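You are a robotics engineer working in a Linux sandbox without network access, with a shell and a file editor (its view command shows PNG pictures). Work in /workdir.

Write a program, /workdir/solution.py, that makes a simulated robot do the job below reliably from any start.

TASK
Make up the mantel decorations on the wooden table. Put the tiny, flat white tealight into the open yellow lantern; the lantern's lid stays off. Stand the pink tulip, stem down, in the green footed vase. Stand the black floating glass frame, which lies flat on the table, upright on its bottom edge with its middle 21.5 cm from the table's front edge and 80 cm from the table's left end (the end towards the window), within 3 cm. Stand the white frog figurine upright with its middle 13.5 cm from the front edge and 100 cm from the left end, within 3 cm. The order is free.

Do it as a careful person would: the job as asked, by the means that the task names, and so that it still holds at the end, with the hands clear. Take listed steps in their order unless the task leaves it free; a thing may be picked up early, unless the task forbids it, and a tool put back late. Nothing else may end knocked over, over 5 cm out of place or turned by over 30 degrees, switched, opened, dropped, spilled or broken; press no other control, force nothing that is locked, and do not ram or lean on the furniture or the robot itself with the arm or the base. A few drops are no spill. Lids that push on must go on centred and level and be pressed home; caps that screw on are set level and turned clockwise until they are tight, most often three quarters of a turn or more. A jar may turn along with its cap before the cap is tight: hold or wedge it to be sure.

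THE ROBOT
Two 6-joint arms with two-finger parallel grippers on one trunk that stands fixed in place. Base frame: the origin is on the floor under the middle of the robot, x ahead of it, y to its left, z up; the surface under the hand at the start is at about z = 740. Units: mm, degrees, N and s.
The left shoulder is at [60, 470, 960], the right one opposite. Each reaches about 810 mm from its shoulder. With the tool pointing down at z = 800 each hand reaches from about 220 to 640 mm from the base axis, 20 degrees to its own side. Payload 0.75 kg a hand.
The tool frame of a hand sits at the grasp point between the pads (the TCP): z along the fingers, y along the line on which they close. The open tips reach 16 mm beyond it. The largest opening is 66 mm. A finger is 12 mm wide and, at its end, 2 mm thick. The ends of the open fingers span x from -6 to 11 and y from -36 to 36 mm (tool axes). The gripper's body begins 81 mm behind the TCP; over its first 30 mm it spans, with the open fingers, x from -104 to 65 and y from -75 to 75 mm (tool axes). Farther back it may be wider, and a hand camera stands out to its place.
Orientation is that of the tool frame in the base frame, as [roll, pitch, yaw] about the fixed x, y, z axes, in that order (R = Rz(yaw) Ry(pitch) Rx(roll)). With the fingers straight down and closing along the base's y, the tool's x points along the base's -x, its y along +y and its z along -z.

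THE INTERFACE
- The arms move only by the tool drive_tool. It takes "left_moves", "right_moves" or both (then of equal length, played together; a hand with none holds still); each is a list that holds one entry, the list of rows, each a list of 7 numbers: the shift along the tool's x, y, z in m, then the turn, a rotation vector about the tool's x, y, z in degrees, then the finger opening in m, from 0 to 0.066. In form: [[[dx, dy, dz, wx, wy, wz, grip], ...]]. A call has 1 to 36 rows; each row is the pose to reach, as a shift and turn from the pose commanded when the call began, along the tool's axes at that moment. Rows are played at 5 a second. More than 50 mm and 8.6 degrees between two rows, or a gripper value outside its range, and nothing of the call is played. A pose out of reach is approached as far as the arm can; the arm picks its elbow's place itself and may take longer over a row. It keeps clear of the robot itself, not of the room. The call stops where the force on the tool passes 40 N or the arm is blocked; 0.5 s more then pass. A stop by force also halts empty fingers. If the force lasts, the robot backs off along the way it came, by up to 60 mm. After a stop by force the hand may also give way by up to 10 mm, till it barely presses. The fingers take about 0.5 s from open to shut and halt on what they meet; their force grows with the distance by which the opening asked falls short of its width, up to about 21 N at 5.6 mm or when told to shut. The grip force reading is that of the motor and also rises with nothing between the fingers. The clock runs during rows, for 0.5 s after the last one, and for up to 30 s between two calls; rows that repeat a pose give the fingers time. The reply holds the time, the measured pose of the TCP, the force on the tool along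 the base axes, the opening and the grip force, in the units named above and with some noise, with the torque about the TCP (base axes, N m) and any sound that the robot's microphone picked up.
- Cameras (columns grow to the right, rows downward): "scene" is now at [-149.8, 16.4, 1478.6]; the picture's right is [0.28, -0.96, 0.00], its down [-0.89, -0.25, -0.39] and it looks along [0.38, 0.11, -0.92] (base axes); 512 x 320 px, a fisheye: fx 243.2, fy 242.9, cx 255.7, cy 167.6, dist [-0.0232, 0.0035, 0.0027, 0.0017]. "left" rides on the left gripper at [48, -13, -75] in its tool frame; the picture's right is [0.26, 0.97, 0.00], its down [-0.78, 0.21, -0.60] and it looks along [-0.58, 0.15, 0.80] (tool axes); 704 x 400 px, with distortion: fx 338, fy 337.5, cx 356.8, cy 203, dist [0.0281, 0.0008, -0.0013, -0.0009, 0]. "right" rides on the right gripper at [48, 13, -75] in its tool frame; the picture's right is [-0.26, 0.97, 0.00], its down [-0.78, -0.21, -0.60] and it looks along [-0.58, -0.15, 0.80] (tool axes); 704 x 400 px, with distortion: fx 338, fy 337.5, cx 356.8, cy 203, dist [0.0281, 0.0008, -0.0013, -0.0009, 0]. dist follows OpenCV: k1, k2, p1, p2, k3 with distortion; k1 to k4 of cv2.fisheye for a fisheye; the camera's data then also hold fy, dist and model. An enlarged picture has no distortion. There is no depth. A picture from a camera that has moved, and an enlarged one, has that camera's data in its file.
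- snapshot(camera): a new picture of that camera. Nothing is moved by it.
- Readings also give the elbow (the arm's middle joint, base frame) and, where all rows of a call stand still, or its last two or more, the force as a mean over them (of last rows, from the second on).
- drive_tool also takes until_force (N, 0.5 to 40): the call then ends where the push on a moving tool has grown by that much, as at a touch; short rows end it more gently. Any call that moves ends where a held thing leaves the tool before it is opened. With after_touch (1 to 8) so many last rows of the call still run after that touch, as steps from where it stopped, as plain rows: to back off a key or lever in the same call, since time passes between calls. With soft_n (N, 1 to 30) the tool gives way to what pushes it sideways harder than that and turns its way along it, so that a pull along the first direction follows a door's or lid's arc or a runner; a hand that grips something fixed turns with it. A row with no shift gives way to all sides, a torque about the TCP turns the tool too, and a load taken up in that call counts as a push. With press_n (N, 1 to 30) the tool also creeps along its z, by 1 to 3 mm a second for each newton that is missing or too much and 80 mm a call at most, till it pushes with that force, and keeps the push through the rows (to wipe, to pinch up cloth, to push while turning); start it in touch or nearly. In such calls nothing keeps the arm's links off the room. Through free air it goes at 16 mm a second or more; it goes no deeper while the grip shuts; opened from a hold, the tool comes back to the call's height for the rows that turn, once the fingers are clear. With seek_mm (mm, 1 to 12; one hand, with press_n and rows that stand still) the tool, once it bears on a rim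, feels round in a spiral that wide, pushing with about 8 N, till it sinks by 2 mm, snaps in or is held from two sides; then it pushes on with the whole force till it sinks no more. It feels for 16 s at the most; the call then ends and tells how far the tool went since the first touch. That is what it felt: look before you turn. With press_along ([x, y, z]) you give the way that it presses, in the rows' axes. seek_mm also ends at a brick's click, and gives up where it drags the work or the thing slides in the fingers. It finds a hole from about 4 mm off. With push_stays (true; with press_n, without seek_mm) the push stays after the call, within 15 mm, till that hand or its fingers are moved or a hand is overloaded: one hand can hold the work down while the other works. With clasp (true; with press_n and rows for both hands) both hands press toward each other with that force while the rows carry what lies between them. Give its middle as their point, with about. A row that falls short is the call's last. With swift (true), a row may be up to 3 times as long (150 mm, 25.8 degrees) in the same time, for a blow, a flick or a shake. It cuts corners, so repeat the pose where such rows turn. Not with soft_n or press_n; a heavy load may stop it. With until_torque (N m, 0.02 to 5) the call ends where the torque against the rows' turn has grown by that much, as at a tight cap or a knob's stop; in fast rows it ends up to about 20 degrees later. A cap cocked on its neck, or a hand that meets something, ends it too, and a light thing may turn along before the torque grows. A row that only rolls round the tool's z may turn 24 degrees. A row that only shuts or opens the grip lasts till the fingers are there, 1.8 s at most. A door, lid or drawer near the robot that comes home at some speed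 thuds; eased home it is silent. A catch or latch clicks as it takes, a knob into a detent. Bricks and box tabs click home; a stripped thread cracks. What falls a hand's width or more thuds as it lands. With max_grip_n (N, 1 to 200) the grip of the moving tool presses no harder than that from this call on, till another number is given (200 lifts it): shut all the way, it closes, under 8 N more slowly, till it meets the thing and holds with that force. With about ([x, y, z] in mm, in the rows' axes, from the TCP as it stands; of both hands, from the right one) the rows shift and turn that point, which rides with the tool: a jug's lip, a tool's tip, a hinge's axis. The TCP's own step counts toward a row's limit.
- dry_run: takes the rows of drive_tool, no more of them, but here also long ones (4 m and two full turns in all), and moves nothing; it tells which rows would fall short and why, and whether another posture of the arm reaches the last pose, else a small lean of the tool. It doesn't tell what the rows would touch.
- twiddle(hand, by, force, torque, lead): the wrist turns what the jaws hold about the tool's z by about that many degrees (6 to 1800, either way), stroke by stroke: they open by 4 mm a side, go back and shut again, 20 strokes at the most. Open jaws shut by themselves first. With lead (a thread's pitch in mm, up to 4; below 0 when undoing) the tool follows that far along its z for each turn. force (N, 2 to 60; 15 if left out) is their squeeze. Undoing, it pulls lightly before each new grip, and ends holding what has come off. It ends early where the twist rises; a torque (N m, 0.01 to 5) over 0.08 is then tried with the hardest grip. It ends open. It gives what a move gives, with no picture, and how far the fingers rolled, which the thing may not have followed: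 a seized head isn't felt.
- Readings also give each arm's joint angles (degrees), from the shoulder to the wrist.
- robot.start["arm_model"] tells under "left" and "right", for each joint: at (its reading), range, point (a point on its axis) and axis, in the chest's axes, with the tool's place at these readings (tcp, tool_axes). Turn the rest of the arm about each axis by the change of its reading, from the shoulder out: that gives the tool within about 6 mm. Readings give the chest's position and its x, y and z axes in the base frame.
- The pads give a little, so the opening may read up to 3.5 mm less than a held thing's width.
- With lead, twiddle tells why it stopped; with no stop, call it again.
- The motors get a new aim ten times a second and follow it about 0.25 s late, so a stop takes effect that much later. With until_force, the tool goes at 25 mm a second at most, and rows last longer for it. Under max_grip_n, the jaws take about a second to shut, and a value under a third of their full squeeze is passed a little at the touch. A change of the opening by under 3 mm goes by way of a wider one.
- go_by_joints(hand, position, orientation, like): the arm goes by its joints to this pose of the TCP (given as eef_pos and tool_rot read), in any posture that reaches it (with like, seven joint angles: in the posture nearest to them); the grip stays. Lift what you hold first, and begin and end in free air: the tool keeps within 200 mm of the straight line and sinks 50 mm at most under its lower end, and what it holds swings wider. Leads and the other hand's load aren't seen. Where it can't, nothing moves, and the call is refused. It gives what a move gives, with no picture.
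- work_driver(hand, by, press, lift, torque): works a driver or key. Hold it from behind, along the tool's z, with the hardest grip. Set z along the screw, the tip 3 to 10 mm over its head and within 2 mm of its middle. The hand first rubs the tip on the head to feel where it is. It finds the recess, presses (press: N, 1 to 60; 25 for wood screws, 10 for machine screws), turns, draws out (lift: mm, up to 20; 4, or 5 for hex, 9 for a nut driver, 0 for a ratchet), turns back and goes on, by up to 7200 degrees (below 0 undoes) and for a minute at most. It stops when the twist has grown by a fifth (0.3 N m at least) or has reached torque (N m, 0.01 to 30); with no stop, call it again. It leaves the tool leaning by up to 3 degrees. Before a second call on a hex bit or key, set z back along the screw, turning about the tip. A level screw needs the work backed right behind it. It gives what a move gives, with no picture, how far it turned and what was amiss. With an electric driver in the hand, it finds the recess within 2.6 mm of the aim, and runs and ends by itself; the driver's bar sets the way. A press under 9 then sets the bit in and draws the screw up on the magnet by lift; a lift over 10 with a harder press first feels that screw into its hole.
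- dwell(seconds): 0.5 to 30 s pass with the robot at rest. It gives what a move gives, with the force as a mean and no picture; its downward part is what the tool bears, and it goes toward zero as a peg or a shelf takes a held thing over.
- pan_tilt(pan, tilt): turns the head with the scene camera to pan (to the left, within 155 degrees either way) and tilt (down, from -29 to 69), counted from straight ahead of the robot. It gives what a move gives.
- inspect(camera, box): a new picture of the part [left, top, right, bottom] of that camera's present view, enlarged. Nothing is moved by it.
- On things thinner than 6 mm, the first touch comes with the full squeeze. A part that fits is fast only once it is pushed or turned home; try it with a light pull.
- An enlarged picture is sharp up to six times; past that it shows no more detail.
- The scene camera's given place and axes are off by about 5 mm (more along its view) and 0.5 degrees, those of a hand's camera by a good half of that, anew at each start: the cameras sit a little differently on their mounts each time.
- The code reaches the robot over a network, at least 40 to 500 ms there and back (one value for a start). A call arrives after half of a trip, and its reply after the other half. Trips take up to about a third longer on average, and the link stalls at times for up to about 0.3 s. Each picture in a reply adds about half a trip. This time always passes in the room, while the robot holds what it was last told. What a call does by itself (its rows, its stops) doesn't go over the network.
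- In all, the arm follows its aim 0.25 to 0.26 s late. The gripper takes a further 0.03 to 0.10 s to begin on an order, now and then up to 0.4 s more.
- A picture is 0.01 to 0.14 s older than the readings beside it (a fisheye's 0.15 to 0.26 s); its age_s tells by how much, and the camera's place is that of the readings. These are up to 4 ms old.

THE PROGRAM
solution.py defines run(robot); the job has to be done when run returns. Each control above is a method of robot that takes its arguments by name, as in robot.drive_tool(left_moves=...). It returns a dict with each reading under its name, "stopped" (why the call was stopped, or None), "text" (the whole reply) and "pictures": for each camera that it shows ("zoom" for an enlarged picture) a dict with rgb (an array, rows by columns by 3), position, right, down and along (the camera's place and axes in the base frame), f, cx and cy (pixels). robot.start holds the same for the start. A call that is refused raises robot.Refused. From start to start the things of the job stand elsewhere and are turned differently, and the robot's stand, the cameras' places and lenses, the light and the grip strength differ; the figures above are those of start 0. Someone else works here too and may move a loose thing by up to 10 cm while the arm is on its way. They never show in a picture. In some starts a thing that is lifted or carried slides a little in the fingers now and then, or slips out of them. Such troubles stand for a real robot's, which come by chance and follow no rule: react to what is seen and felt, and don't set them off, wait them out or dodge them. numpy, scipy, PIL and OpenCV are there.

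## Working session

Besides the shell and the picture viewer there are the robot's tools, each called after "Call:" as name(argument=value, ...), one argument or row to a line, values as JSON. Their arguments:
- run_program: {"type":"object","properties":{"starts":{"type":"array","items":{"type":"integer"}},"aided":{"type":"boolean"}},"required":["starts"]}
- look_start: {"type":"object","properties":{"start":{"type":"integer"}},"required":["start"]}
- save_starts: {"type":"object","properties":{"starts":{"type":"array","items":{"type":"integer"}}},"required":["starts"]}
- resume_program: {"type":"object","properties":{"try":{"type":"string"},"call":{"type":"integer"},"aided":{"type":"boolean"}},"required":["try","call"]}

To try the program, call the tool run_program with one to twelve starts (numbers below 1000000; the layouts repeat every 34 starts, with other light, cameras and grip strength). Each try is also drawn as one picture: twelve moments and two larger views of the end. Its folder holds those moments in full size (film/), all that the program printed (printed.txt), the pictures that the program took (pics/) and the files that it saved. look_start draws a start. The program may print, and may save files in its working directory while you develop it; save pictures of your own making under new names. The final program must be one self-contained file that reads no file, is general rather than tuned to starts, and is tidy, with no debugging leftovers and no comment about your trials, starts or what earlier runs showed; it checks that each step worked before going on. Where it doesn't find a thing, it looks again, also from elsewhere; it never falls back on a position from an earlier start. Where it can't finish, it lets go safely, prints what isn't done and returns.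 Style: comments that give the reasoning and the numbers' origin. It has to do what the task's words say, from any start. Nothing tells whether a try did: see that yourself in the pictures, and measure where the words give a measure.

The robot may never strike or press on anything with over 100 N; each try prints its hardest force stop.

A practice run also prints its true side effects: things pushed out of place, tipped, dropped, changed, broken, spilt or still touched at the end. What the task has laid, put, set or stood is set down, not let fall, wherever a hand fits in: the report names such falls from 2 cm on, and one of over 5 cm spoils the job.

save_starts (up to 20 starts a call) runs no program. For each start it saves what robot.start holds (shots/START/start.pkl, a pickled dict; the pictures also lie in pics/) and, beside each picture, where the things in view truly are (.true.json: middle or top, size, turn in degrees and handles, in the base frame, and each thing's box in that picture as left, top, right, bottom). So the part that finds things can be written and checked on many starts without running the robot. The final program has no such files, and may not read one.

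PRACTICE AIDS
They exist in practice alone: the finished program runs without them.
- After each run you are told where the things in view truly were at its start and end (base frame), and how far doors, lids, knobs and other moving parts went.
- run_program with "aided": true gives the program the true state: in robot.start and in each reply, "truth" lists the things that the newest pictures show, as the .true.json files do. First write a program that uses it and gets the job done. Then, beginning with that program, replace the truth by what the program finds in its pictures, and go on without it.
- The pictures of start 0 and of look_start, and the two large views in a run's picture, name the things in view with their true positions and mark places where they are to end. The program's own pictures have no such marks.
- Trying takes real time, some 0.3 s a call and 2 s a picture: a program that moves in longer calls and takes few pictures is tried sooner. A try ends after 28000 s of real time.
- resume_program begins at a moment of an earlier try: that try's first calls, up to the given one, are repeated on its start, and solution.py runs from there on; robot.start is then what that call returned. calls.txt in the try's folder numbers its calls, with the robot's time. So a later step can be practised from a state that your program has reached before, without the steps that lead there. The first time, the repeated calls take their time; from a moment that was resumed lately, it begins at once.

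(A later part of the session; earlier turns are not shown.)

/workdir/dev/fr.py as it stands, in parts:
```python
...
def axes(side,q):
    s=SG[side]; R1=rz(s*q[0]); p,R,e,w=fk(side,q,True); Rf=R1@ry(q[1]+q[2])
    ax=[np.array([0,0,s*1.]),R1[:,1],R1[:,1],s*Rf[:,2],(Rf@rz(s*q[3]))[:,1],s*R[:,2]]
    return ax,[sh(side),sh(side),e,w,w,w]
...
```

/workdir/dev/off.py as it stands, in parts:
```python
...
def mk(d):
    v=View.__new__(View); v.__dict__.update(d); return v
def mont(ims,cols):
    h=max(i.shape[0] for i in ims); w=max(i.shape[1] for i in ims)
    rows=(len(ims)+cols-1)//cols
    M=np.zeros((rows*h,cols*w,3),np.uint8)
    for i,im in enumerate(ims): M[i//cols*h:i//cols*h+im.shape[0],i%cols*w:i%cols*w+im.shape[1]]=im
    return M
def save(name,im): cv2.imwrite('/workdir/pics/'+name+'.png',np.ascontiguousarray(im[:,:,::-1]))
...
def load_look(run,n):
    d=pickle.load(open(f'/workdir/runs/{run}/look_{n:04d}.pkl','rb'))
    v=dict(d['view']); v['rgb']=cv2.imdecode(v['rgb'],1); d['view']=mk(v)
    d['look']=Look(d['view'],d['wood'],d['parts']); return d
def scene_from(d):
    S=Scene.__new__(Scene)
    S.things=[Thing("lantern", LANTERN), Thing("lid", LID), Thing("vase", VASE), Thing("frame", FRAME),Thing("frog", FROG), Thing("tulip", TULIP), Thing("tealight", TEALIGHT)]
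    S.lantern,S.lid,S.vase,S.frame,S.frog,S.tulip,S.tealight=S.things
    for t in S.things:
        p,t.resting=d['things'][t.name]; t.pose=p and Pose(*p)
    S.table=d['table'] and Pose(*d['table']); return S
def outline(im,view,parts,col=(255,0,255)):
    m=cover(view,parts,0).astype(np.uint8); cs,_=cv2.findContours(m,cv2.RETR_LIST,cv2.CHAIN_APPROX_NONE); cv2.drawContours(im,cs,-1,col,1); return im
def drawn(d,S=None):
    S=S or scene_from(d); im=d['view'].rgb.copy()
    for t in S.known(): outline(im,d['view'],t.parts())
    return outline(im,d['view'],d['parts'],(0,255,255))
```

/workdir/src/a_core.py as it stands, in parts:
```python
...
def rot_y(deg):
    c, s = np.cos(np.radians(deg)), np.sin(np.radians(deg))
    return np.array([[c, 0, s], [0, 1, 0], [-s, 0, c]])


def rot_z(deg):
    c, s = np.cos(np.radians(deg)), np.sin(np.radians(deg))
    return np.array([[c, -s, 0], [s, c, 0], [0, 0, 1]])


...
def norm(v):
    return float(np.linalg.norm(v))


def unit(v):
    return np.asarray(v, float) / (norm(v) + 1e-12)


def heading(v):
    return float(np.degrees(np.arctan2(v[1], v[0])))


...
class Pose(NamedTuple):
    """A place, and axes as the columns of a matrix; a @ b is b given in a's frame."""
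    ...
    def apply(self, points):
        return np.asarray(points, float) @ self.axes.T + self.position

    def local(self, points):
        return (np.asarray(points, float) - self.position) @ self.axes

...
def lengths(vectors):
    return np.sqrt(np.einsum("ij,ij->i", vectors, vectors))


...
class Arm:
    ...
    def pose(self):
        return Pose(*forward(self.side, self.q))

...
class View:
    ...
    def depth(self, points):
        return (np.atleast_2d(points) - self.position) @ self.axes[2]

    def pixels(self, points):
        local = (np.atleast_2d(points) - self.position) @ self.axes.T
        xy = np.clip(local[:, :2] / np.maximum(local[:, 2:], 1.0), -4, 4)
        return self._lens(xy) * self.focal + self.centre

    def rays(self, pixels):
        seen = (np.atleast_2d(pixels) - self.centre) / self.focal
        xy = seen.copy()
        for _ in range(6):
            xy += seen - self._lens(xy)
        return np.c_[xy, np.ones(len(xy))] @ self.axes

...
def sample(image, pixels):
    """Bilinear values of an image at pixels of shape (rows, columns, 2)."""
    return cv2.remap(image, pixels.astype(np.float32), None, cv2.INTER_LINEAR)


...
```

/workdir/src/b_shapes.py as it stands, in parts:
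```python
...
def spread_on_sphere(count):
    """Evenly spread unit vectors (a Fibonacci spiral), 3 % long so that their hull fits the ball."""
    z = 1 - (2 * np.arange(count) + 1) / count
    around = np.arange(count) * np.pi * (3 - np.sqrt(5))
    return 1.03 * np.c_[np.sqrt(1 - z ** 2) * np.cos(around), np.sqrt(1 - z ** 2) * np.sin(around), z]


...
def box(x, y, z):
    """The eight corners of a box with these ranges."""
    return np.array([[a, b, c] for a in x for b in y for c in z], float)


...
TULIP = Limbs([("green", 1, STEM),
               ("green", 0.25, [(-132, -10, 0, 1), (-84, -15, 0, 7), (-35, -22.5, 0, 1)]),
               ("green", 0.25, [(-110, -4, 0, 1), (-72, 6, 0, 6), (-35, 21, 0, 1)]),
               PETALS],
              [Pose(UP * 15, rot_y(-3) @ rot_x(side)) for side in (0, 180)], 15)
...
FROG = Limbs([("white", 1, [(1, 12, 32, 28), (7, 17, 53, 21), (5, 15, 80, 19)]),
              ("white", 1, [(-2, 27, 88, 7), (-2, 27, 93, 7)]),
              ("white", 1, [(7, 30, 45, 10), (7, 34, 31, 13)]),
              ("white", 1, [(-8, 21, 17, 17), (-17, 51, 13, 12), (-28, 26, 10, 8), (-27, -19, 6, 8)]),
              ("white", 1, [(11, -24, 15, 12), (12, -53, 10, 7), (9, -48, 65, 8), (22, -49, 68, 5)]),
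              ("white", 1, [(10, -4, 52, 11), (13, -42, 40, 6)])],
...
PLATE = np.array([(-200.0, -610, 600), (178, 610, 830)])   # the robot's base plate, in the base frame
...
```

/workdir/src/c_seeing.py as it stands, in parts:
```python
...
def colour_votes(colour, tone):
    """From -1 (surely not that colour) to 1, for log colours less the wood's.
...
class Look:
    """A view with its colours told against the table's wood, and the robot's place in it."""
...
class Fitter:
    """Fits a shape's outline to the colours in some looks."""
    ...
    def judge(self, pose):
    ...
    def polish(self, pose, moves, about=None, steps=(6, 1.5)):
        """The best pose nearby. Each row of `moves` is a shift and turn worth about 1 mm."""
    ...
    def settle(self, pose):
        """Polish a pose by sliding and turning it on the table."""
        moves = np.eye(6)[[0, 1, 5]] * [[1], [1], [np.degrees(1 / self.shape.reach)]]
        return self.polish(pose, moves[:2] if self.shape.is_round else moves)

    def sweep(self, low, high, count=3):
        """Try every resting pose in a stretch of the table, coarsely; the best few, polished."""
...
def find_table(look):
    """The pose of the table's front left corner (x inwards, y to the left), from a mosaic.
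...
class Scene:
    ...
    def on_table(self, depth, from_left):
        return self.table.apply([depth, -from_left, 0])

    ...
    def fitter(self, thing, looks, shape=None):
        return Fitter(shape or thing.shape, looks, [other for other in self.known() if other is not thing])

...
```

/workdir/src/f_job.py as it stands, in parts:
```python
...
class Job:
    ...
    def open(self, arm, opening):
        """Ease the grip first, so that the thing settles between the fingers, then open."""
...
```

View /workdir/pics/t.png

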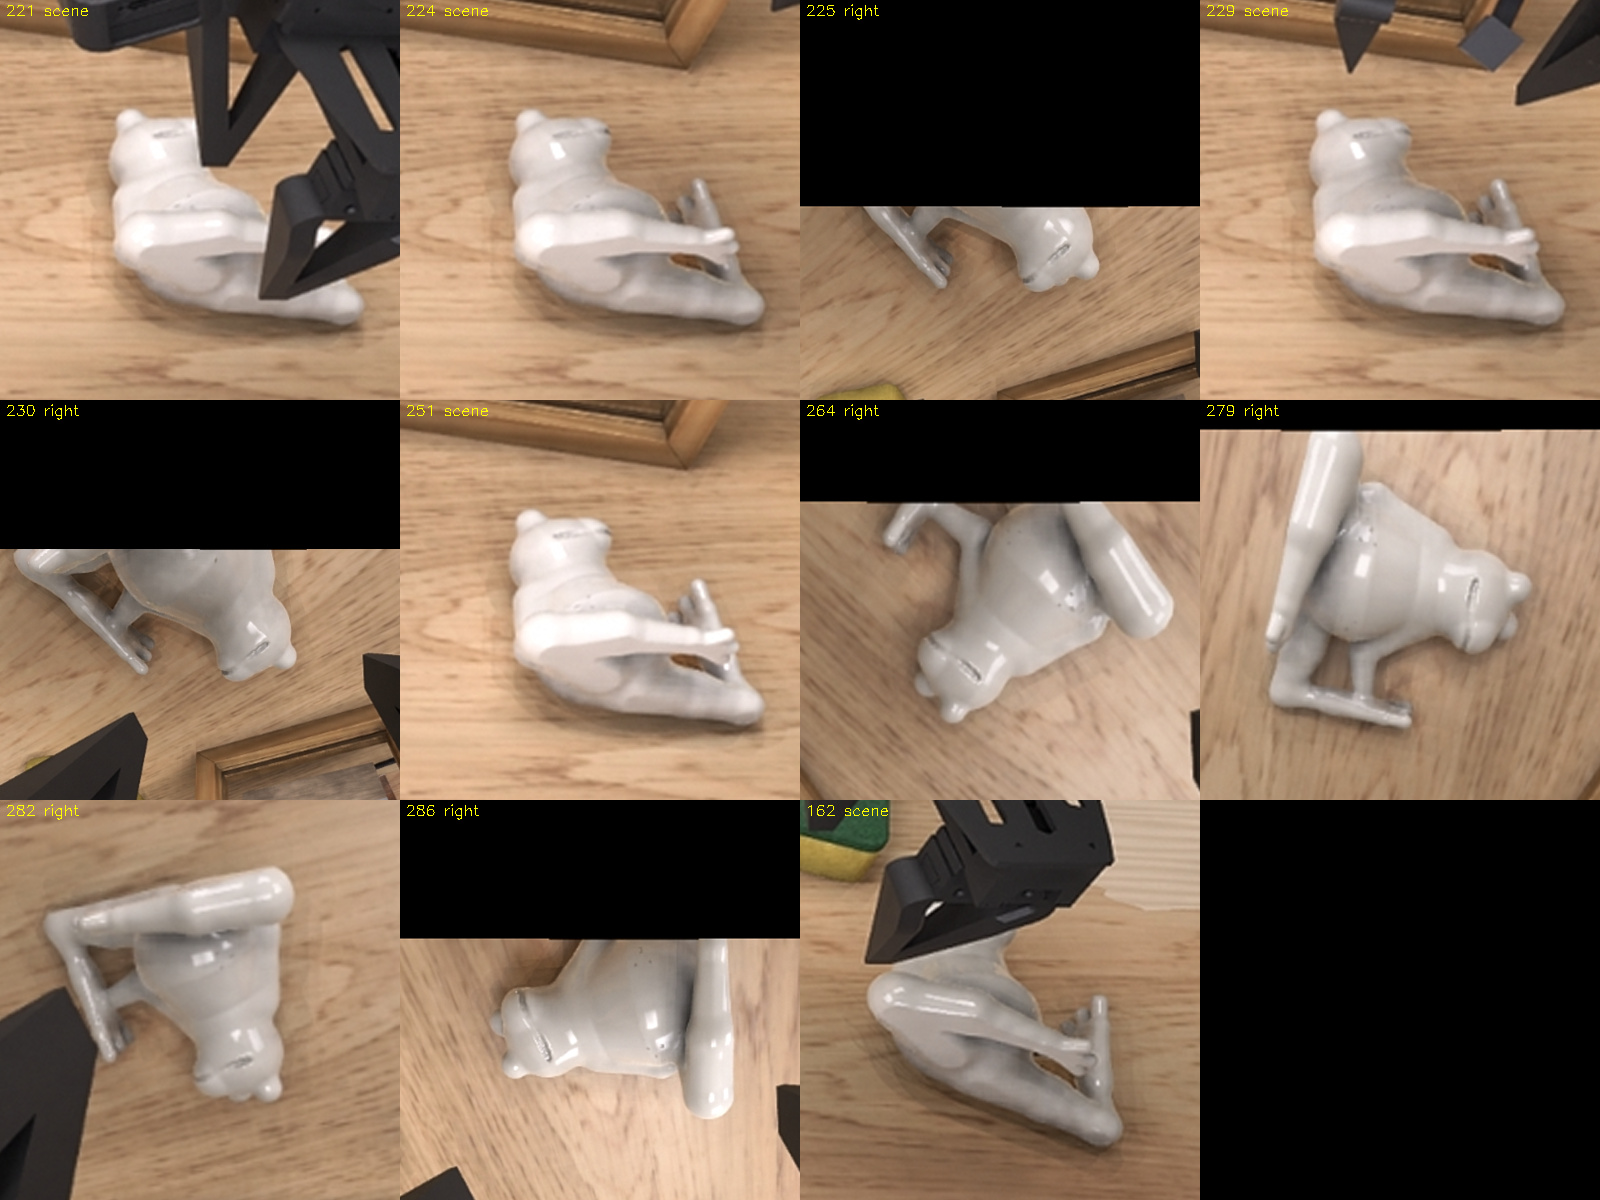

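```bash
cd /workdir && cat > dev/fl.py <<'EOF'
exec(open('/workdir/dev/off.py').read())
ds=[load_look('016_start128',n) for n in (224,230,251,264,279,282,286)]
looks=[d['look'] for d in ds]
F=Fitter(FROG,looks,[])
p0=Pose(np.array([485.,-498,768]),rot_y(90))
mv=np.eye(6)*[1,1,1,1,1,1]
m=F.polish(p0,mv,about=np.array([535.,-498,772]),steps=(8,4,2,1))
print(m.pose.position,Rotation.from_matrix(m.pose.axes).as_euler('xyz',degrees=True),m[1:]); print(np.round(m.pose.axes,3)*100); print('low',m.pose.apply(FROG.points)[:,2].min())
def crop(d,pose,shape):
    v=d['view']; c=pose.apply([0,0,45])
    uv=v.pixels(c)[0]; r=90*v.focal[0]/v.depth(c)[0]; s=200/r
    M=np.array([[s,0,200-uv[0]*s],[0,s,200-uv[1]*s]])
    im=cv2.warpAffine(v.rgb,M,(400,400),flags=cv2.INTER_CUBIC); mask=np.zeros((400,400),np.uint8)
    for _,pts in shape.parts: cv2.fillConvexPoly(mask,cv2.convexHull(np.int32(v.pixels(pose.apply(pts))*s+M[:,2])),1)
    cv2.drawContours(im,cv2.findContours(mask,cv2.RETR_LIST,cv2.CHAIN_APPROX_NONE)[0],-1,(255,0,255),1); return im
ims=[crop(d,m.pose,FROG) for d in ds]
v=colour_votes('white',looks[0].tone); ims.append(cv2.resize(np.uint8(np.dstack([v]*3)*127+127),(400,400)))
save('t',mont(ims,4))
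EOF
python dev/fl.py; cat dev/frogfit.py
```

```text
[ 478.  -497.7  765.8] [70.2 83.1 68.6] (np.float64(33498.72421086262), np.float64(1.0), np.float64(0.9323199490988887), np.float64(0.0196010034854206))
[[  4.3   2.4  99.9]
 [ 11.1  99.3  -2.9]
 [-99.3  11.2   4. ]]
low 736.2623811429908
exec(open('/workdir/dev/off.py').read())
o=pickle.load(open('runs/010_start0/out.pkl','rb'))
V=[mk(v[1]) for v in o['views'] if v[0]=='frog']
T=[mk(v) for v in pickle.load(open('runs/008_start0/out.pkl','rb'))['tiles']]
c=np.array([375,-340,740.])
V.append(min(T,key=lambda v:np.abs(v.pixels(c+[0,0,50])[0]-256).max()))
D=[]
for k,v in enumerate(V):
    l=np.log(cv2.GaussianBlur(v.rgb.astype(np.float32),(0,0),0.7)+4); w=l[...,0]-l[...,2]
    u=v.pixels(c+[0,0,45])[0]; g=np.mgrid[-80:80:2,-80:80:2].reshape(2,-1).T+u.astype(int); g=g[(g[:,1]<v.rgb.shape[0])&(g[:,0]<v.rgb.shape[1])]
    ww=w[g[:,1],g[:,0]]; L=l.mean(2)[g[:,1],g[:,0]]; ref=np.median(ww[(ww>0.2)&(L>4.3)])
    m=np.clip((0.72-ww/ref)/0.25+0.5,0,1)*(L>4.1); gr=(l[...,1]-l[...,0])[g[:,1],g[:,0]]; m*=gr<0.04
    r=v.rays(g); D.append((v.position-c,r/np.linalg.norm(r,axis=1)[:,None],m,g))
# capsule chains: balls joined by interpolation
B=np.array([[-3,10,38,24],[0,17,58,17],[0,16,76,18],[-4,27,90,7],[4,7,93,7],[4,33,45,9],[-17,50,12,12],[-8,25,18,12],[-25,20,9,8],[-28,-14,6,7],[8,-10,20,9],[12,-48,10,8],[12,-53,48,7],[12,-54,62,7],[8,-12,52,9],[12,-42,47,5]],float)
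links=[(6,7),(6,8),(8,9),(10,11),(11,12),(14,15)]
def balls(B): return np.r_[B,np.array([B[a]+(B[b]-B[a])*t for a,b in links for t in (0.25,0.5,0.75)])]
def sil(B,o,r):
    d=B[:,:3]-o; t=r@d.T; return (np.sqrt(np.maximum((d**2).sum(1)-t*t,1e-6))-B[:,3]).min(1)
def res(x,s):
    b=x.reshape(-1,4); A=balls(b)
    return np.r_[np.concatenate([1/(1+np.exp(np.clip(sil(A,o,r)/s,-30,30)))-m for o,r,m,g in D]),(x-B.ravel())*0.15,3*np.maximum(b[:,3]-b[:,2],0),3*np.maximum(b[:,3]+b[:,2]-99,0)]
x=B.ravel().copy()
for s in (2,0.8): x=least_squares(res,x,args=(s,),max_nfev=12,loss='soft_l1',f_scale=0.5).x
b=x.reshape(-1,4); print(np.round(b).astype(int).tolist()); A=balls(b); print((A[:,:3]-A[:,3:]).min(0),(A[:,:3]+A[:,3:]).max(0))
g=np.mgrid[-45:46:2,-70:71:2,0:106:2].reshape(3,-1).T; ins=(np.linalg.norm(g[:,None]-A[:,:3],axis=2)<A[:,3]).any(1); print('com',g[ins].mean(0),ins.sum()*8/1000)
ims=[]
for v in V:
    u=v.pixels(c+[0,0,45])[0].astype(int); g=np.mgrid[-100:100:0.625,-100:100:0.625].transpose(2,1,0)+u; im=sample(v.rgb,g)
    r=v.rays(g.reshape(-1,2)); s=sil(A,v.position-c,r/np.linalg.norm(r,axis=1)[:,None]).reshape(320,320); im[np.abs(s)<0.3]=(255,0,0); ims.append(im)
save('a',mont(ims[:5]+ims[6:],5))
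```

View /workdir/pics/t.png

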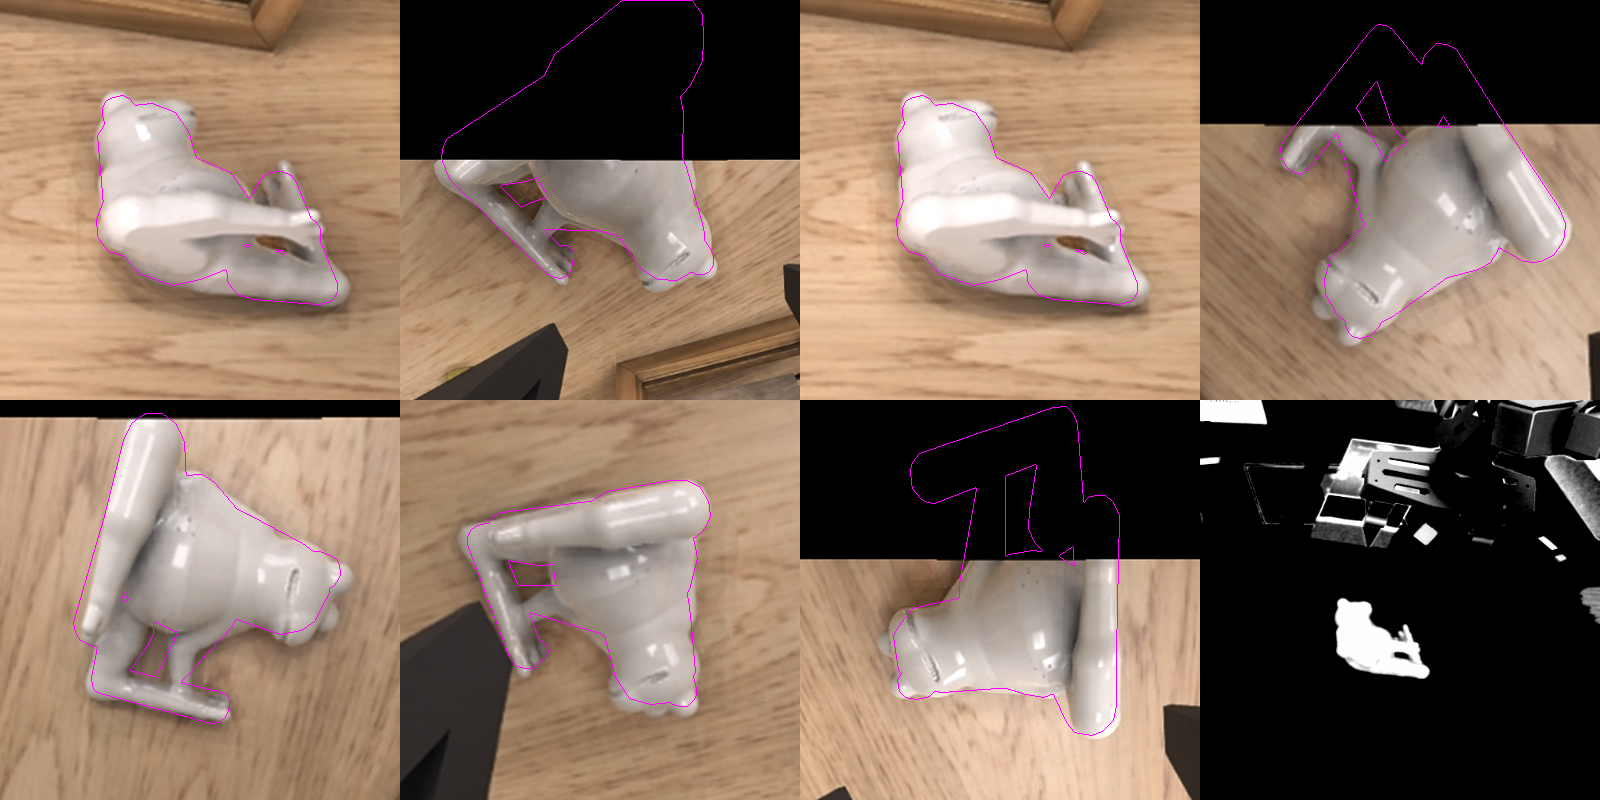

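```bash
cd /workdir && cat > dev/frogfit2.py <<'EOF'
exec(open('/workdir/dev/off.py').read())
from scipy.spatial import ConvexHull
groups=[]
o=pickle.load(open('runs/010_start0/out.pkl','rb'))
V=[mk(v[1]) for v in o['views'] if v[0]=='frog']
groups.append((Pose(np.array([375,-340,740.])),[Look(v,None,[]) for v in V],'fix'))
groups.append((Pose(np.array([478.,-497.7,765.8]),rot_y(90)@rot_z(6.4)),[load_look('016_start128',n)['look'] for n in (224,230,264,279,282,286)],'lie'))
ns=sorted(int(f[-8:-4]) for f in glob.glob('runs/016_start121/look_*')); ns=[n for n in ns if 155<=n<=165]
ds=[load_look('016_start121',n) for n in ns]; groups.append((Pose(*ds[-1]['things']['frog'][0]),[d['look'] for d in ds if d['cam']!='scene']+[ds[0]['look']],'up'))
D=[]
for k,(pose,looks,kind) in enumerate(groups):
    for l in looks:
        v=l.view; c=pose.apply([0,0,48]); u=v.pixels(c)[0]; r=80*v.focal[0]/v.depth(c)[0]
        g=(np.mgrid[-r:r:64j,-r:r:64j].reshape(2,-1).T+u).round().astype(int); g=g[(g[:,1]<v.rgb.shape[0])&(g[:,0]<v.rgb.shape[1])&(g.min(1)>=0)]
        g=g[~l.robot[g[:,1],g[:,0]]&(l.tone[g[:,1],g[:,0],2]>-0.9)]
        m=np.clip((-0.12-l.tone[g[:,1],g[:,0],1])/0.14+0.5,0,1)*(l.tone[g[:,1],g[:,0],0]<0)
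        rr=v.rays(g); D.append((k,v,rr/lengths(rr)[:,None],m))
chains=[[(1, 12, 32, 28), (7, 17, 53, 21), (5, 15, 78, 18)],[(0,6,86,8),(3,-2,88,6)],[(-2, 27, 90, 6), (12, 12, 93, 6)],[(7, 30, 45, 10), (7, 34, 31, 13)],
 [(-8, 21, 17, 17), (-17, 51, 13, 12), (-28, 26, 10, 8), (-27, -19, 6, 7)],[(8,5,12,12),(11, -24, 15, 12), (12, -53, 10, 7), (9, -48, 65, 6), (22, -49, 68, 5)],[(10, -4, 52, 11), (13, -42, 40, 6)]]
B=np.array(sum(chains,[]),float); idx=np.cumsum([0]+[len(c) for c in chains]); links=[(i,i+1) for a,b in zip(idx,idx[1:]) for i in range(a,b-1) if a!=idx[2]]
def balls(B): return np.r_[B,np.array([B[a]+(B[b]-B[a])*t for a,b in links for t in ((0.2,0.4,0.6,0.8) if norm(B[a,:3]-B[b,:3])>35 else (0.33,0.67))])]
B0=B.copy()
def balls(B,pl=[(a,b,t) for a,b in links for t in ((0.14,0.28,0.43,0.57,0.72,0.86) if norm(B0[a,:3]-B0[b,:3])>35 else (0.33,0.67))]): return np.r_[B,np.array([B[a]+(B[b]-B[a])*t for a,b,t in pl])]
def sil(B,o,r):
    d=B[:,:3]-o; t=r@d.T; return (np.sqrt(np.maximum((d**2).sum(1)-t*t,1e-6))-B[:,3]).min(1)
def poses(x):
    a=x[-10:]; p=groups[1][0]; lie=Pose(p.position+a[:3],rot_z(a[3])@p.axes@rot_z(a[4])@rot_y(a[5])); u=groups[2][0]
    return [groups[0][0],lie,Pose(u.position+a[6:9],rot_z(a[9])@u.axes)]
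def res(x,s):
    b=x[:-10].reshape(-1,4); A=balls(b); P=poses(x)
    return np.r_[np.concatenate([1/(1+np.exp(np.clip(sil(A,P[k].local(v.position),r@P[k].axes)/s,-30,30)))-m for k,v,r,m in D]),(b-B).ravel()*0.12,3*np.maximum(b[:,3]-b[:,2],0),3*np.maximum(b[:,3]+b[:,2]-100,0),x[-10:]*[.1,.1,.1,.1,.1,3,.1,.1,1,.1]]
x=np.r_[B.ravel(),np.zeros(10)]
for s in (2,0.9): x=least_squares(res,x,args=(s,),max_nfev=10,loss='soft_l1',f_scale=0.5).x
b=x[:-10].reshape(-1,4); print([[tuple(r) for r in np.round(b[i:j]).astype(int).tolist()] for i,j in zip(idx,idx[1:])]); A=balls(b); print(x[-10:],(A[:,:3]-A[:,3:]).min(0),(A[:,:3]+A[:,3:]).max(0))
P=poses(x); print('lie',P[1].position,P[1].axes*100,'low',(P[1].apply(A[:,:3])[:,2]-A[:,3]).min())
g=np.mgrid[-45:46:2,-70:71:2,0:106:2].reshape(3,-1).T; ins=(np.linalg.norm(g[:,None]-A[:,:3],axis=2)<A[:,3]).any(1); com=g[ins].mean(0); print('com',com,ins.sum()*8/1000)
pts=np.concatenate([spread_on_sphere(300)/1.03*r+c for *c,r in A]); pts=pts[ConvexHull(pts).vertices]
from collections import Counter
C=Counter()
for n in spread_on_sphere(200)/1.03:
    f=lambda n:-((pts-com)@unit(n)).min()
    for it in range(400):
        h=(pts-com)@n; w=np.exp(-(h-h.min())/0.15); c=w@(pts-com)/w.sum(); c-=n*(c@n); n=unit(n+0.004*c/(1+norm(c)/6))
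    C[tuple((np.round(n*7)/7).round(2).tolist())+(round(f(n)),)]+=1
print(C.most_common(14))
ims=[]
for k,v,_,_ in D:
    c=P[k].apply([0,0,48]); u=v.pixels(c)[0]; r=80*v.focal[0]/v.depth(c)[0]; g=np.mgrid[-r:r:300j,-r:r:300j].transpose(2,1,0)+u; im=sample(v.rgb,g)
    r=v.rays(g.reshape(-1,2)); s=sil(A,P[k].local(v.position),r/lengths(r)[:,None]@P[k].axes).reshape(300,300); im[np.abs(s)<0.3]=(255,0,0); ims.append(im)
save('t',mont(ims,6))
EOF
time python dev/frogfit2.py
```

```text
[[(-10, 6, 31, 17), (-6, 12, 51, 14), (4, 17, 84, 17)], [(-4, 5, 87, 11), (3, 1, 88, 4)], [(-1, 24, 99, 7), (9, 7, 100, 8)], [(8, 25, 61, 13), (5, 35, 31, 12)], [(-8, 20, 17, 15), (-17, 52, 13, 10), (-27, 28, 11, 8), (-28, -20, 7, 6)], [(7, 10, 6, 2), (10, -27, 16, 9), (11, -53, 8, 6), (8, -49, 65, 6), (24, -49, 70, 3)], [(4, -3, 51, 4), (13, -41, 44, 6)]]
[-1.9  0.5  3.1 -0.4 -1.6 -0.8 -1.   1.6 -0.2 -0.1] [-34.6 -59.    1.2] [ 26.6  62.3 107.1]
lie [ 476.1 -497.2  768.9] [[  1.5   0.6 100. ]
 [  8.4  99.6  -0.7]
 [-99.6   8.5   1.4]] low 739.3112093000186
com [-3.2 11.7 42.7] 133.544
[((-1.0, -0.14, 0.14, 23), 110), ((1.0, 0.0, -0.29, 23), 90)]
real	2m8.206s
user	3m47.228s
sys	0m7.157s
```

View /workdir/pics/t.png

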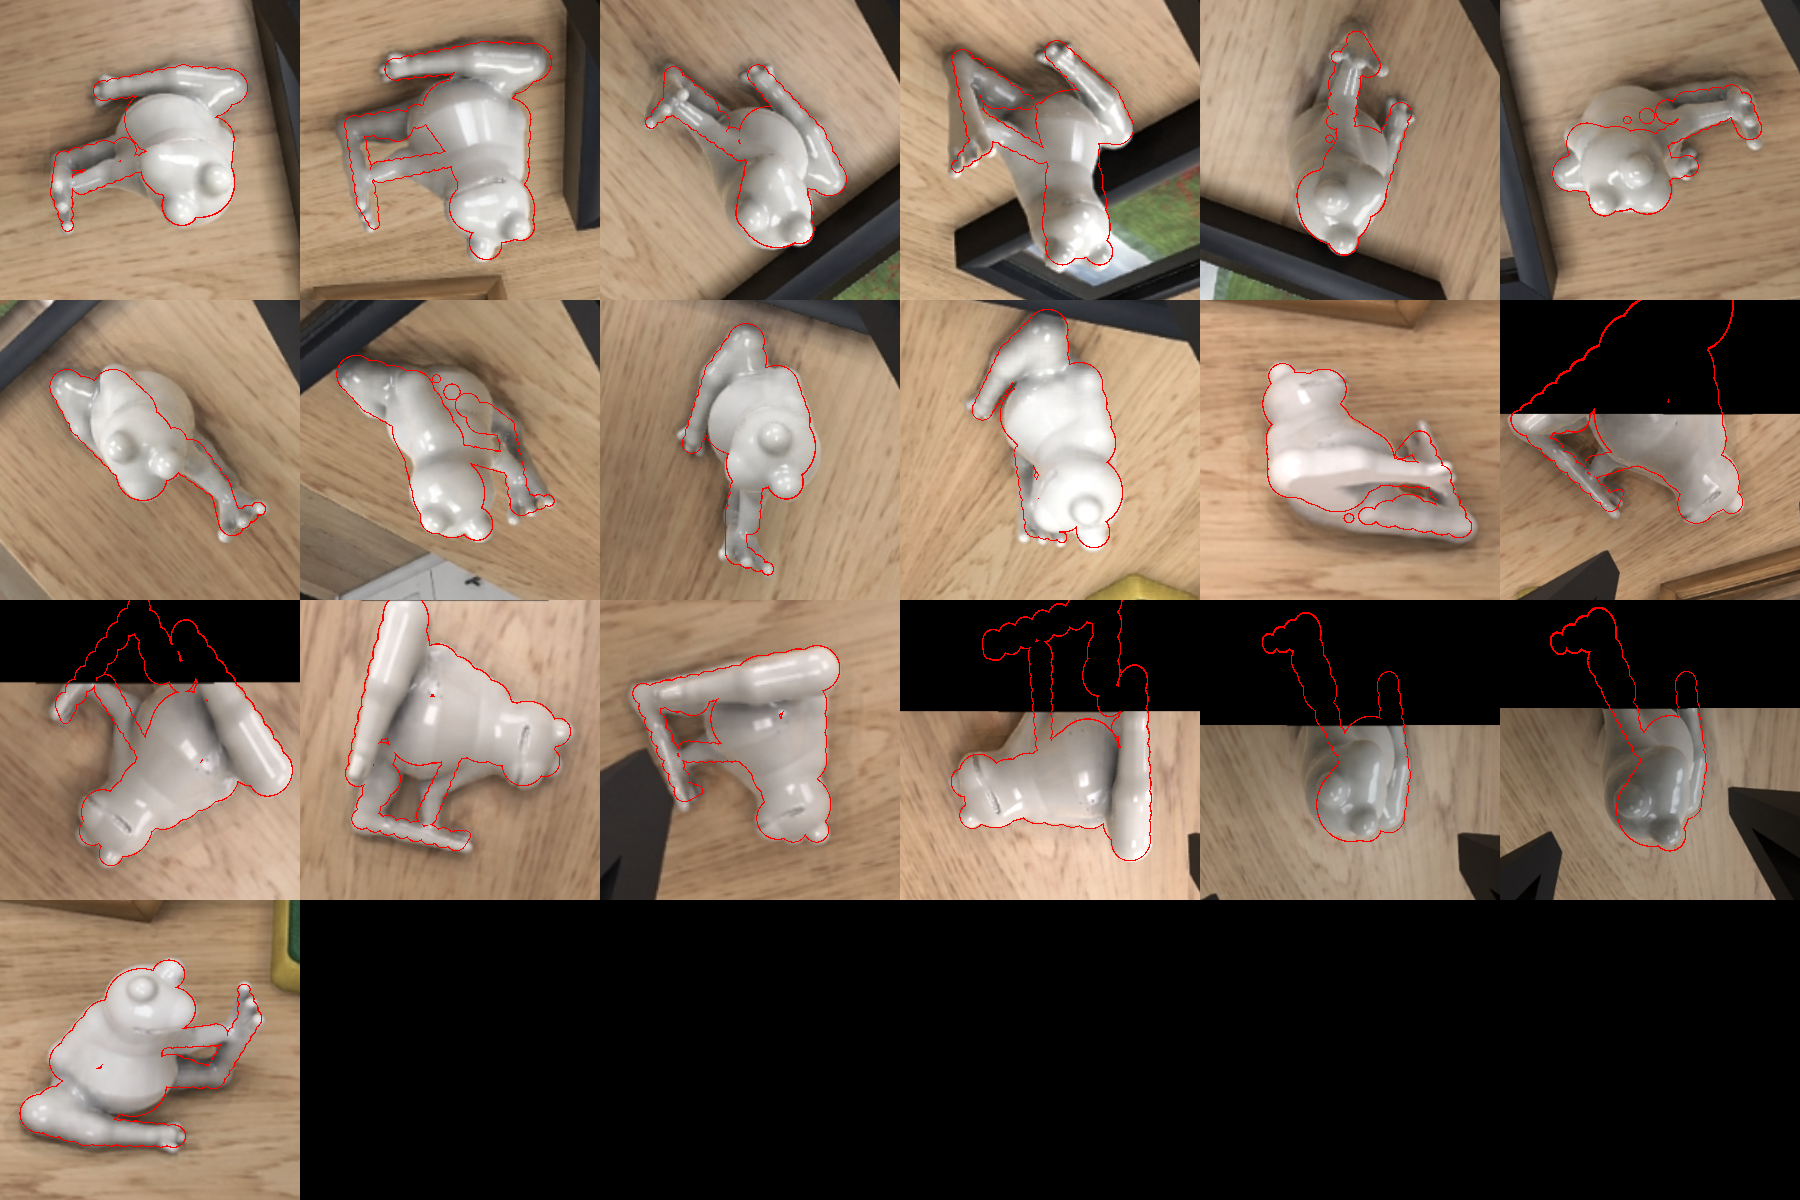

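```bash
cd /workdir && cat > dev/t6.py <<'EOF'
exec(open('/workdir/dev/off.py').read())
ims=[]
for run,ns in (('016_start104',(124,137,140)),('016_start128',(119,))):
    for n in ns:
        d=load_look(run,n); im=drawn(d); ims.append(cv2.resize(im,None,fx=512/im.shape[0],fy=512/im.shape[0]))
save('t',mont(ims,2))
ims=[]
for s in (105,112,134):
    d=load_look(f'016_start{s}',51); im=d['view'].rgb.copy(); im[d['look'].robot&(np.indices(im.shape[:2]).sum(0)%8==0)]=(0,255,255); ims.append(im[:200,::-1]); print(d['truth']['framing table'],d['view'].position)
save('u',mont(ims,1))
EOF
python dev/t6.py
```

```text
{'name': 'framing table', 'top': [525.0, -150.0, 740.0], 'size': [1740.0, 610.0], 'yaw': -90.0} [-130.    -0.7 1493.1]
{'name': 'framing table', 'top': [525.0, -50.0, 740.0], 'size': [1740.0, 610.0], 'yaw': -90.0} [-132.5   -5.1 1494.6]
{'name': 'framing table', 'top': [525.0, -150.0, 740.0], 'size': [1740.0, 610.0], 'yaw': -90.0} [-130.7    1.8 1502.4]
```

View /workdir/pics/t.png

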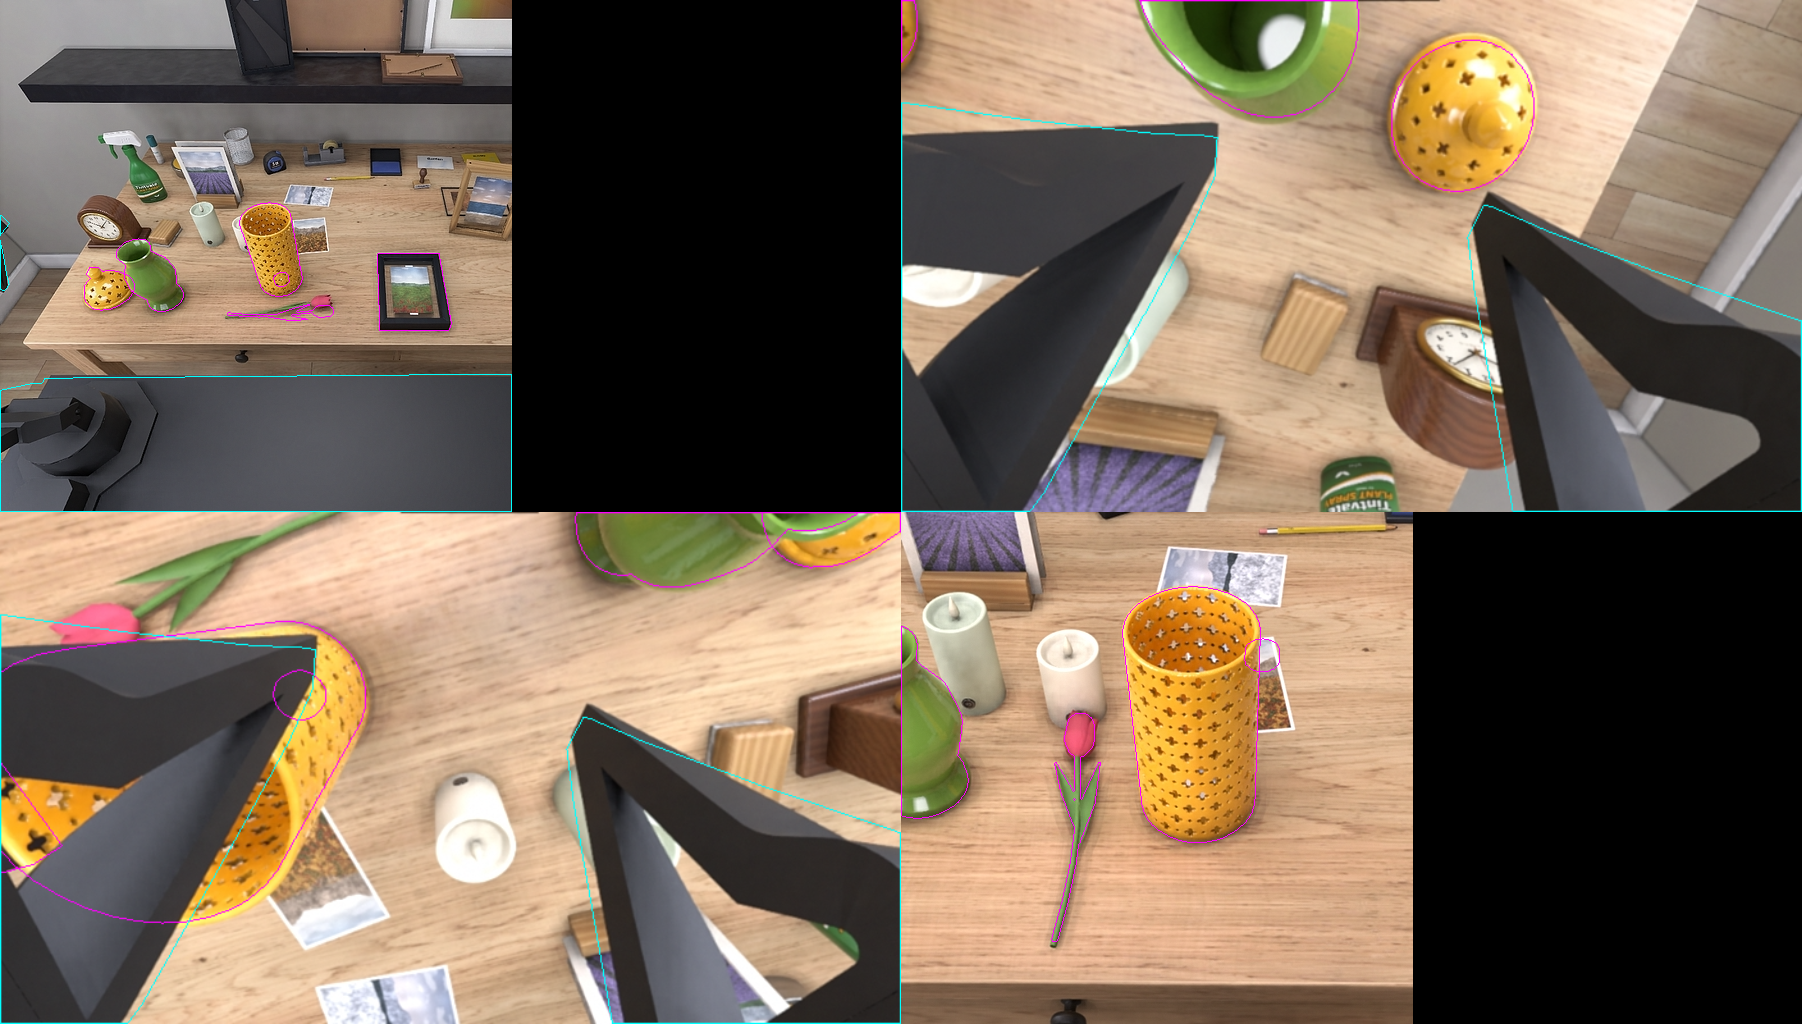

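View /workdir/pics/u.png

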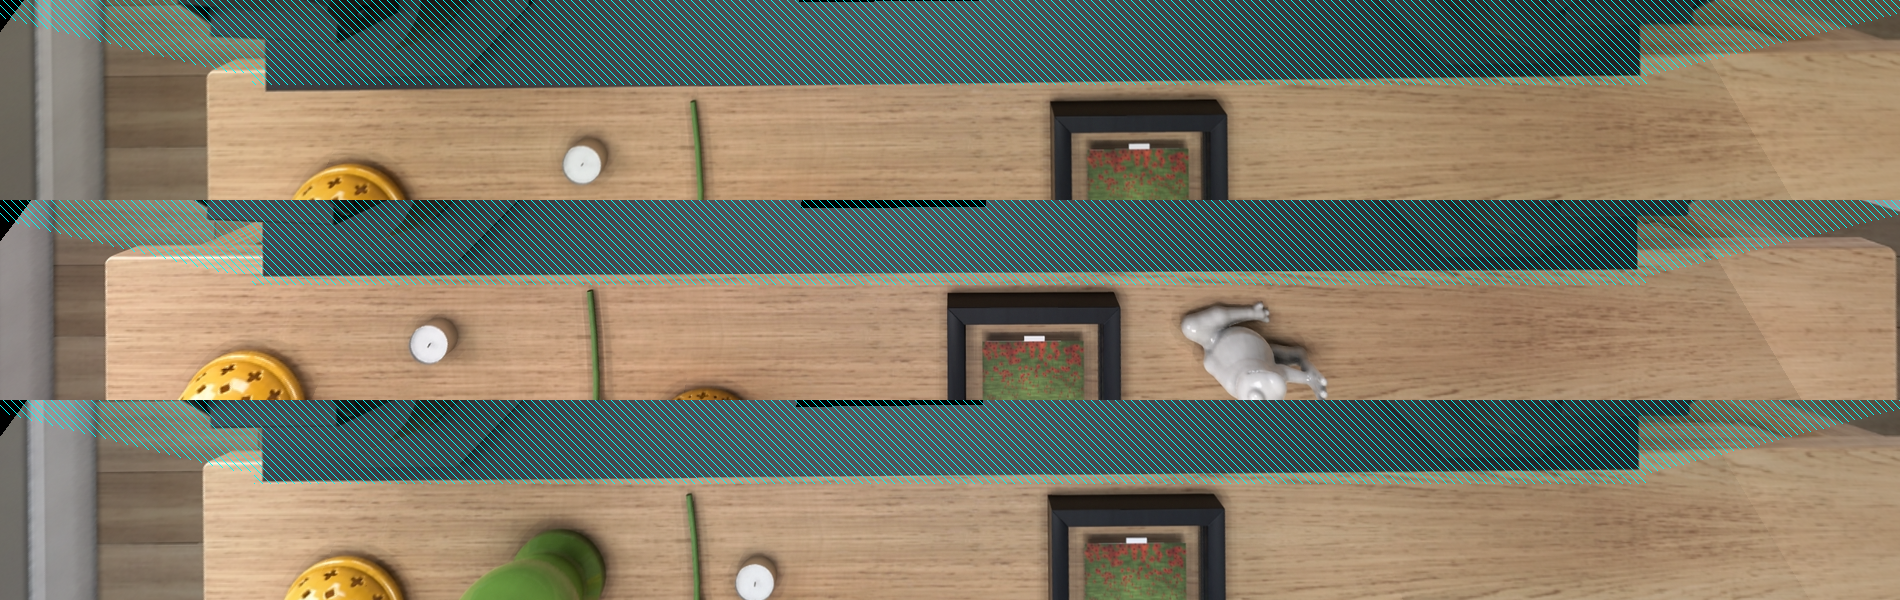

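```bash
cd /workdir && cat > dev/t6.py <<'EOF'
exec(open('/workdir/dev/off.py').read())
ims=[]
for s in (105,112,134,103,102,104,121,128):
    d=load_look(f'016_start{s}',51); im=d['view'].rgb.copy(); 
    L=Look(d['view'],None,[box(*PLATE.T)])
    t=np.array(d['truth']['framing table']['top'][:2])+[-320,900]
    try: p=find_table(L); print(s,p.position[:2],heading(p.axes[:,0]),t)
    except Trouble as e: print(s,e); p=None
    if p:
        for y in range(0,1800,60): u=d['view'].pixels(p.apply([0,-y,0]))[0]; cv2.circle(im,(int(u[0]),int(u[1])),1,(255,0,0),-1)
    r=int(t[0]-140); ims.append(im[max(r-60,0):r+60,::-1])
save('u',mont(ims,1))
d=load_look('016_start104',124); d2=load_look('016_start104',134); S=scene_from(d)
for dd in (d,d2):
    F=S.fitter(S.tulip,[dd['look']]); print(F.judge(S.tulip.pose)[1:],F.settle(S.tulip.pose)[1:])
    c=np.array([S.on_table(-10, 1600), S.on_table(430, 0)])[:, :2]
    ms=F.sweep(c.min(0),c.max(0))
    for m in ms: print(m.pose.position,heading(m.pose.axes[:,0]),m.pose.axes[2,2],np.array(m[1:])*100)
v=d2['view']; im=v.rgb.copy(); outline(im,v,[ms[0].pose.apply(p) for _,p in TULIP.parts]); u=v.pixels(ms[0].pose.apply([-100,0,0]))[0].astype(int)
vv=np.uint8(np.dstack([colour_votes('green',d2['look'].tone)]*3)*127+127)
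save('t',cv2.resize(mont([x[u[1]-50:u[1]+50,u[0]-160:u[0]+160] for x in (v.rgb,im,vv)],1),None,fx=3,fy=3))
EOF
python dev/t6.py
```

```text
105 [214.4 743. ] -0.6000000000000022 [205. 750.]
112 [202.4 845.1] -0.699999999999996 [205. 850.]
134 [205.1 746.4] -0.40000000000001457 [205. 750.]
103 [201.5 796.6] 0.39999999999998653 [205. 800.]
102 [250.4 751.4] 0.19999999999997353 [255. 750.]
104 [311. 790.] -0.699999999999996 [305. 800.]
121 [217.2 742.9] -0.6000000000000022 [205. 750.]
128 [313.5 643.5] -0.5000000000000084 [305. 650.]
(np.float64(-3534.6060109875384), np.float64(1.0), np.float64(0.06319790985161797), np.float64(0.11637926883537762)) (np.float64(-988.9783327957609), np.float64(1.0), np.float64(0.37434121905564505), np.float64(0.002782362338242903))
(np.float64(-3410.5888759541167), np.float64(1.0), np.float64(0.11188150491855867), np.float64(0.2075925108885096)) (np.float64(1124.7706142662917), np.float64(1.0), np.float64(0.6291518370445378), np.float64(0.008579575185208486))
[ 385.4 -177.7  755. ] -149.4663181690183 0.9986295347545738 [1579.2    4.8  100.     0. ]
[ 376.7 -117.8  755. ] 154.67029676938944 0.9986295347545738 [1451.1    5.6  100.     0.2]
[435.1 473.  755. ] -146.6695332079436 0.9986295347545738 [917.4   0.   93.8   0. ]
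```

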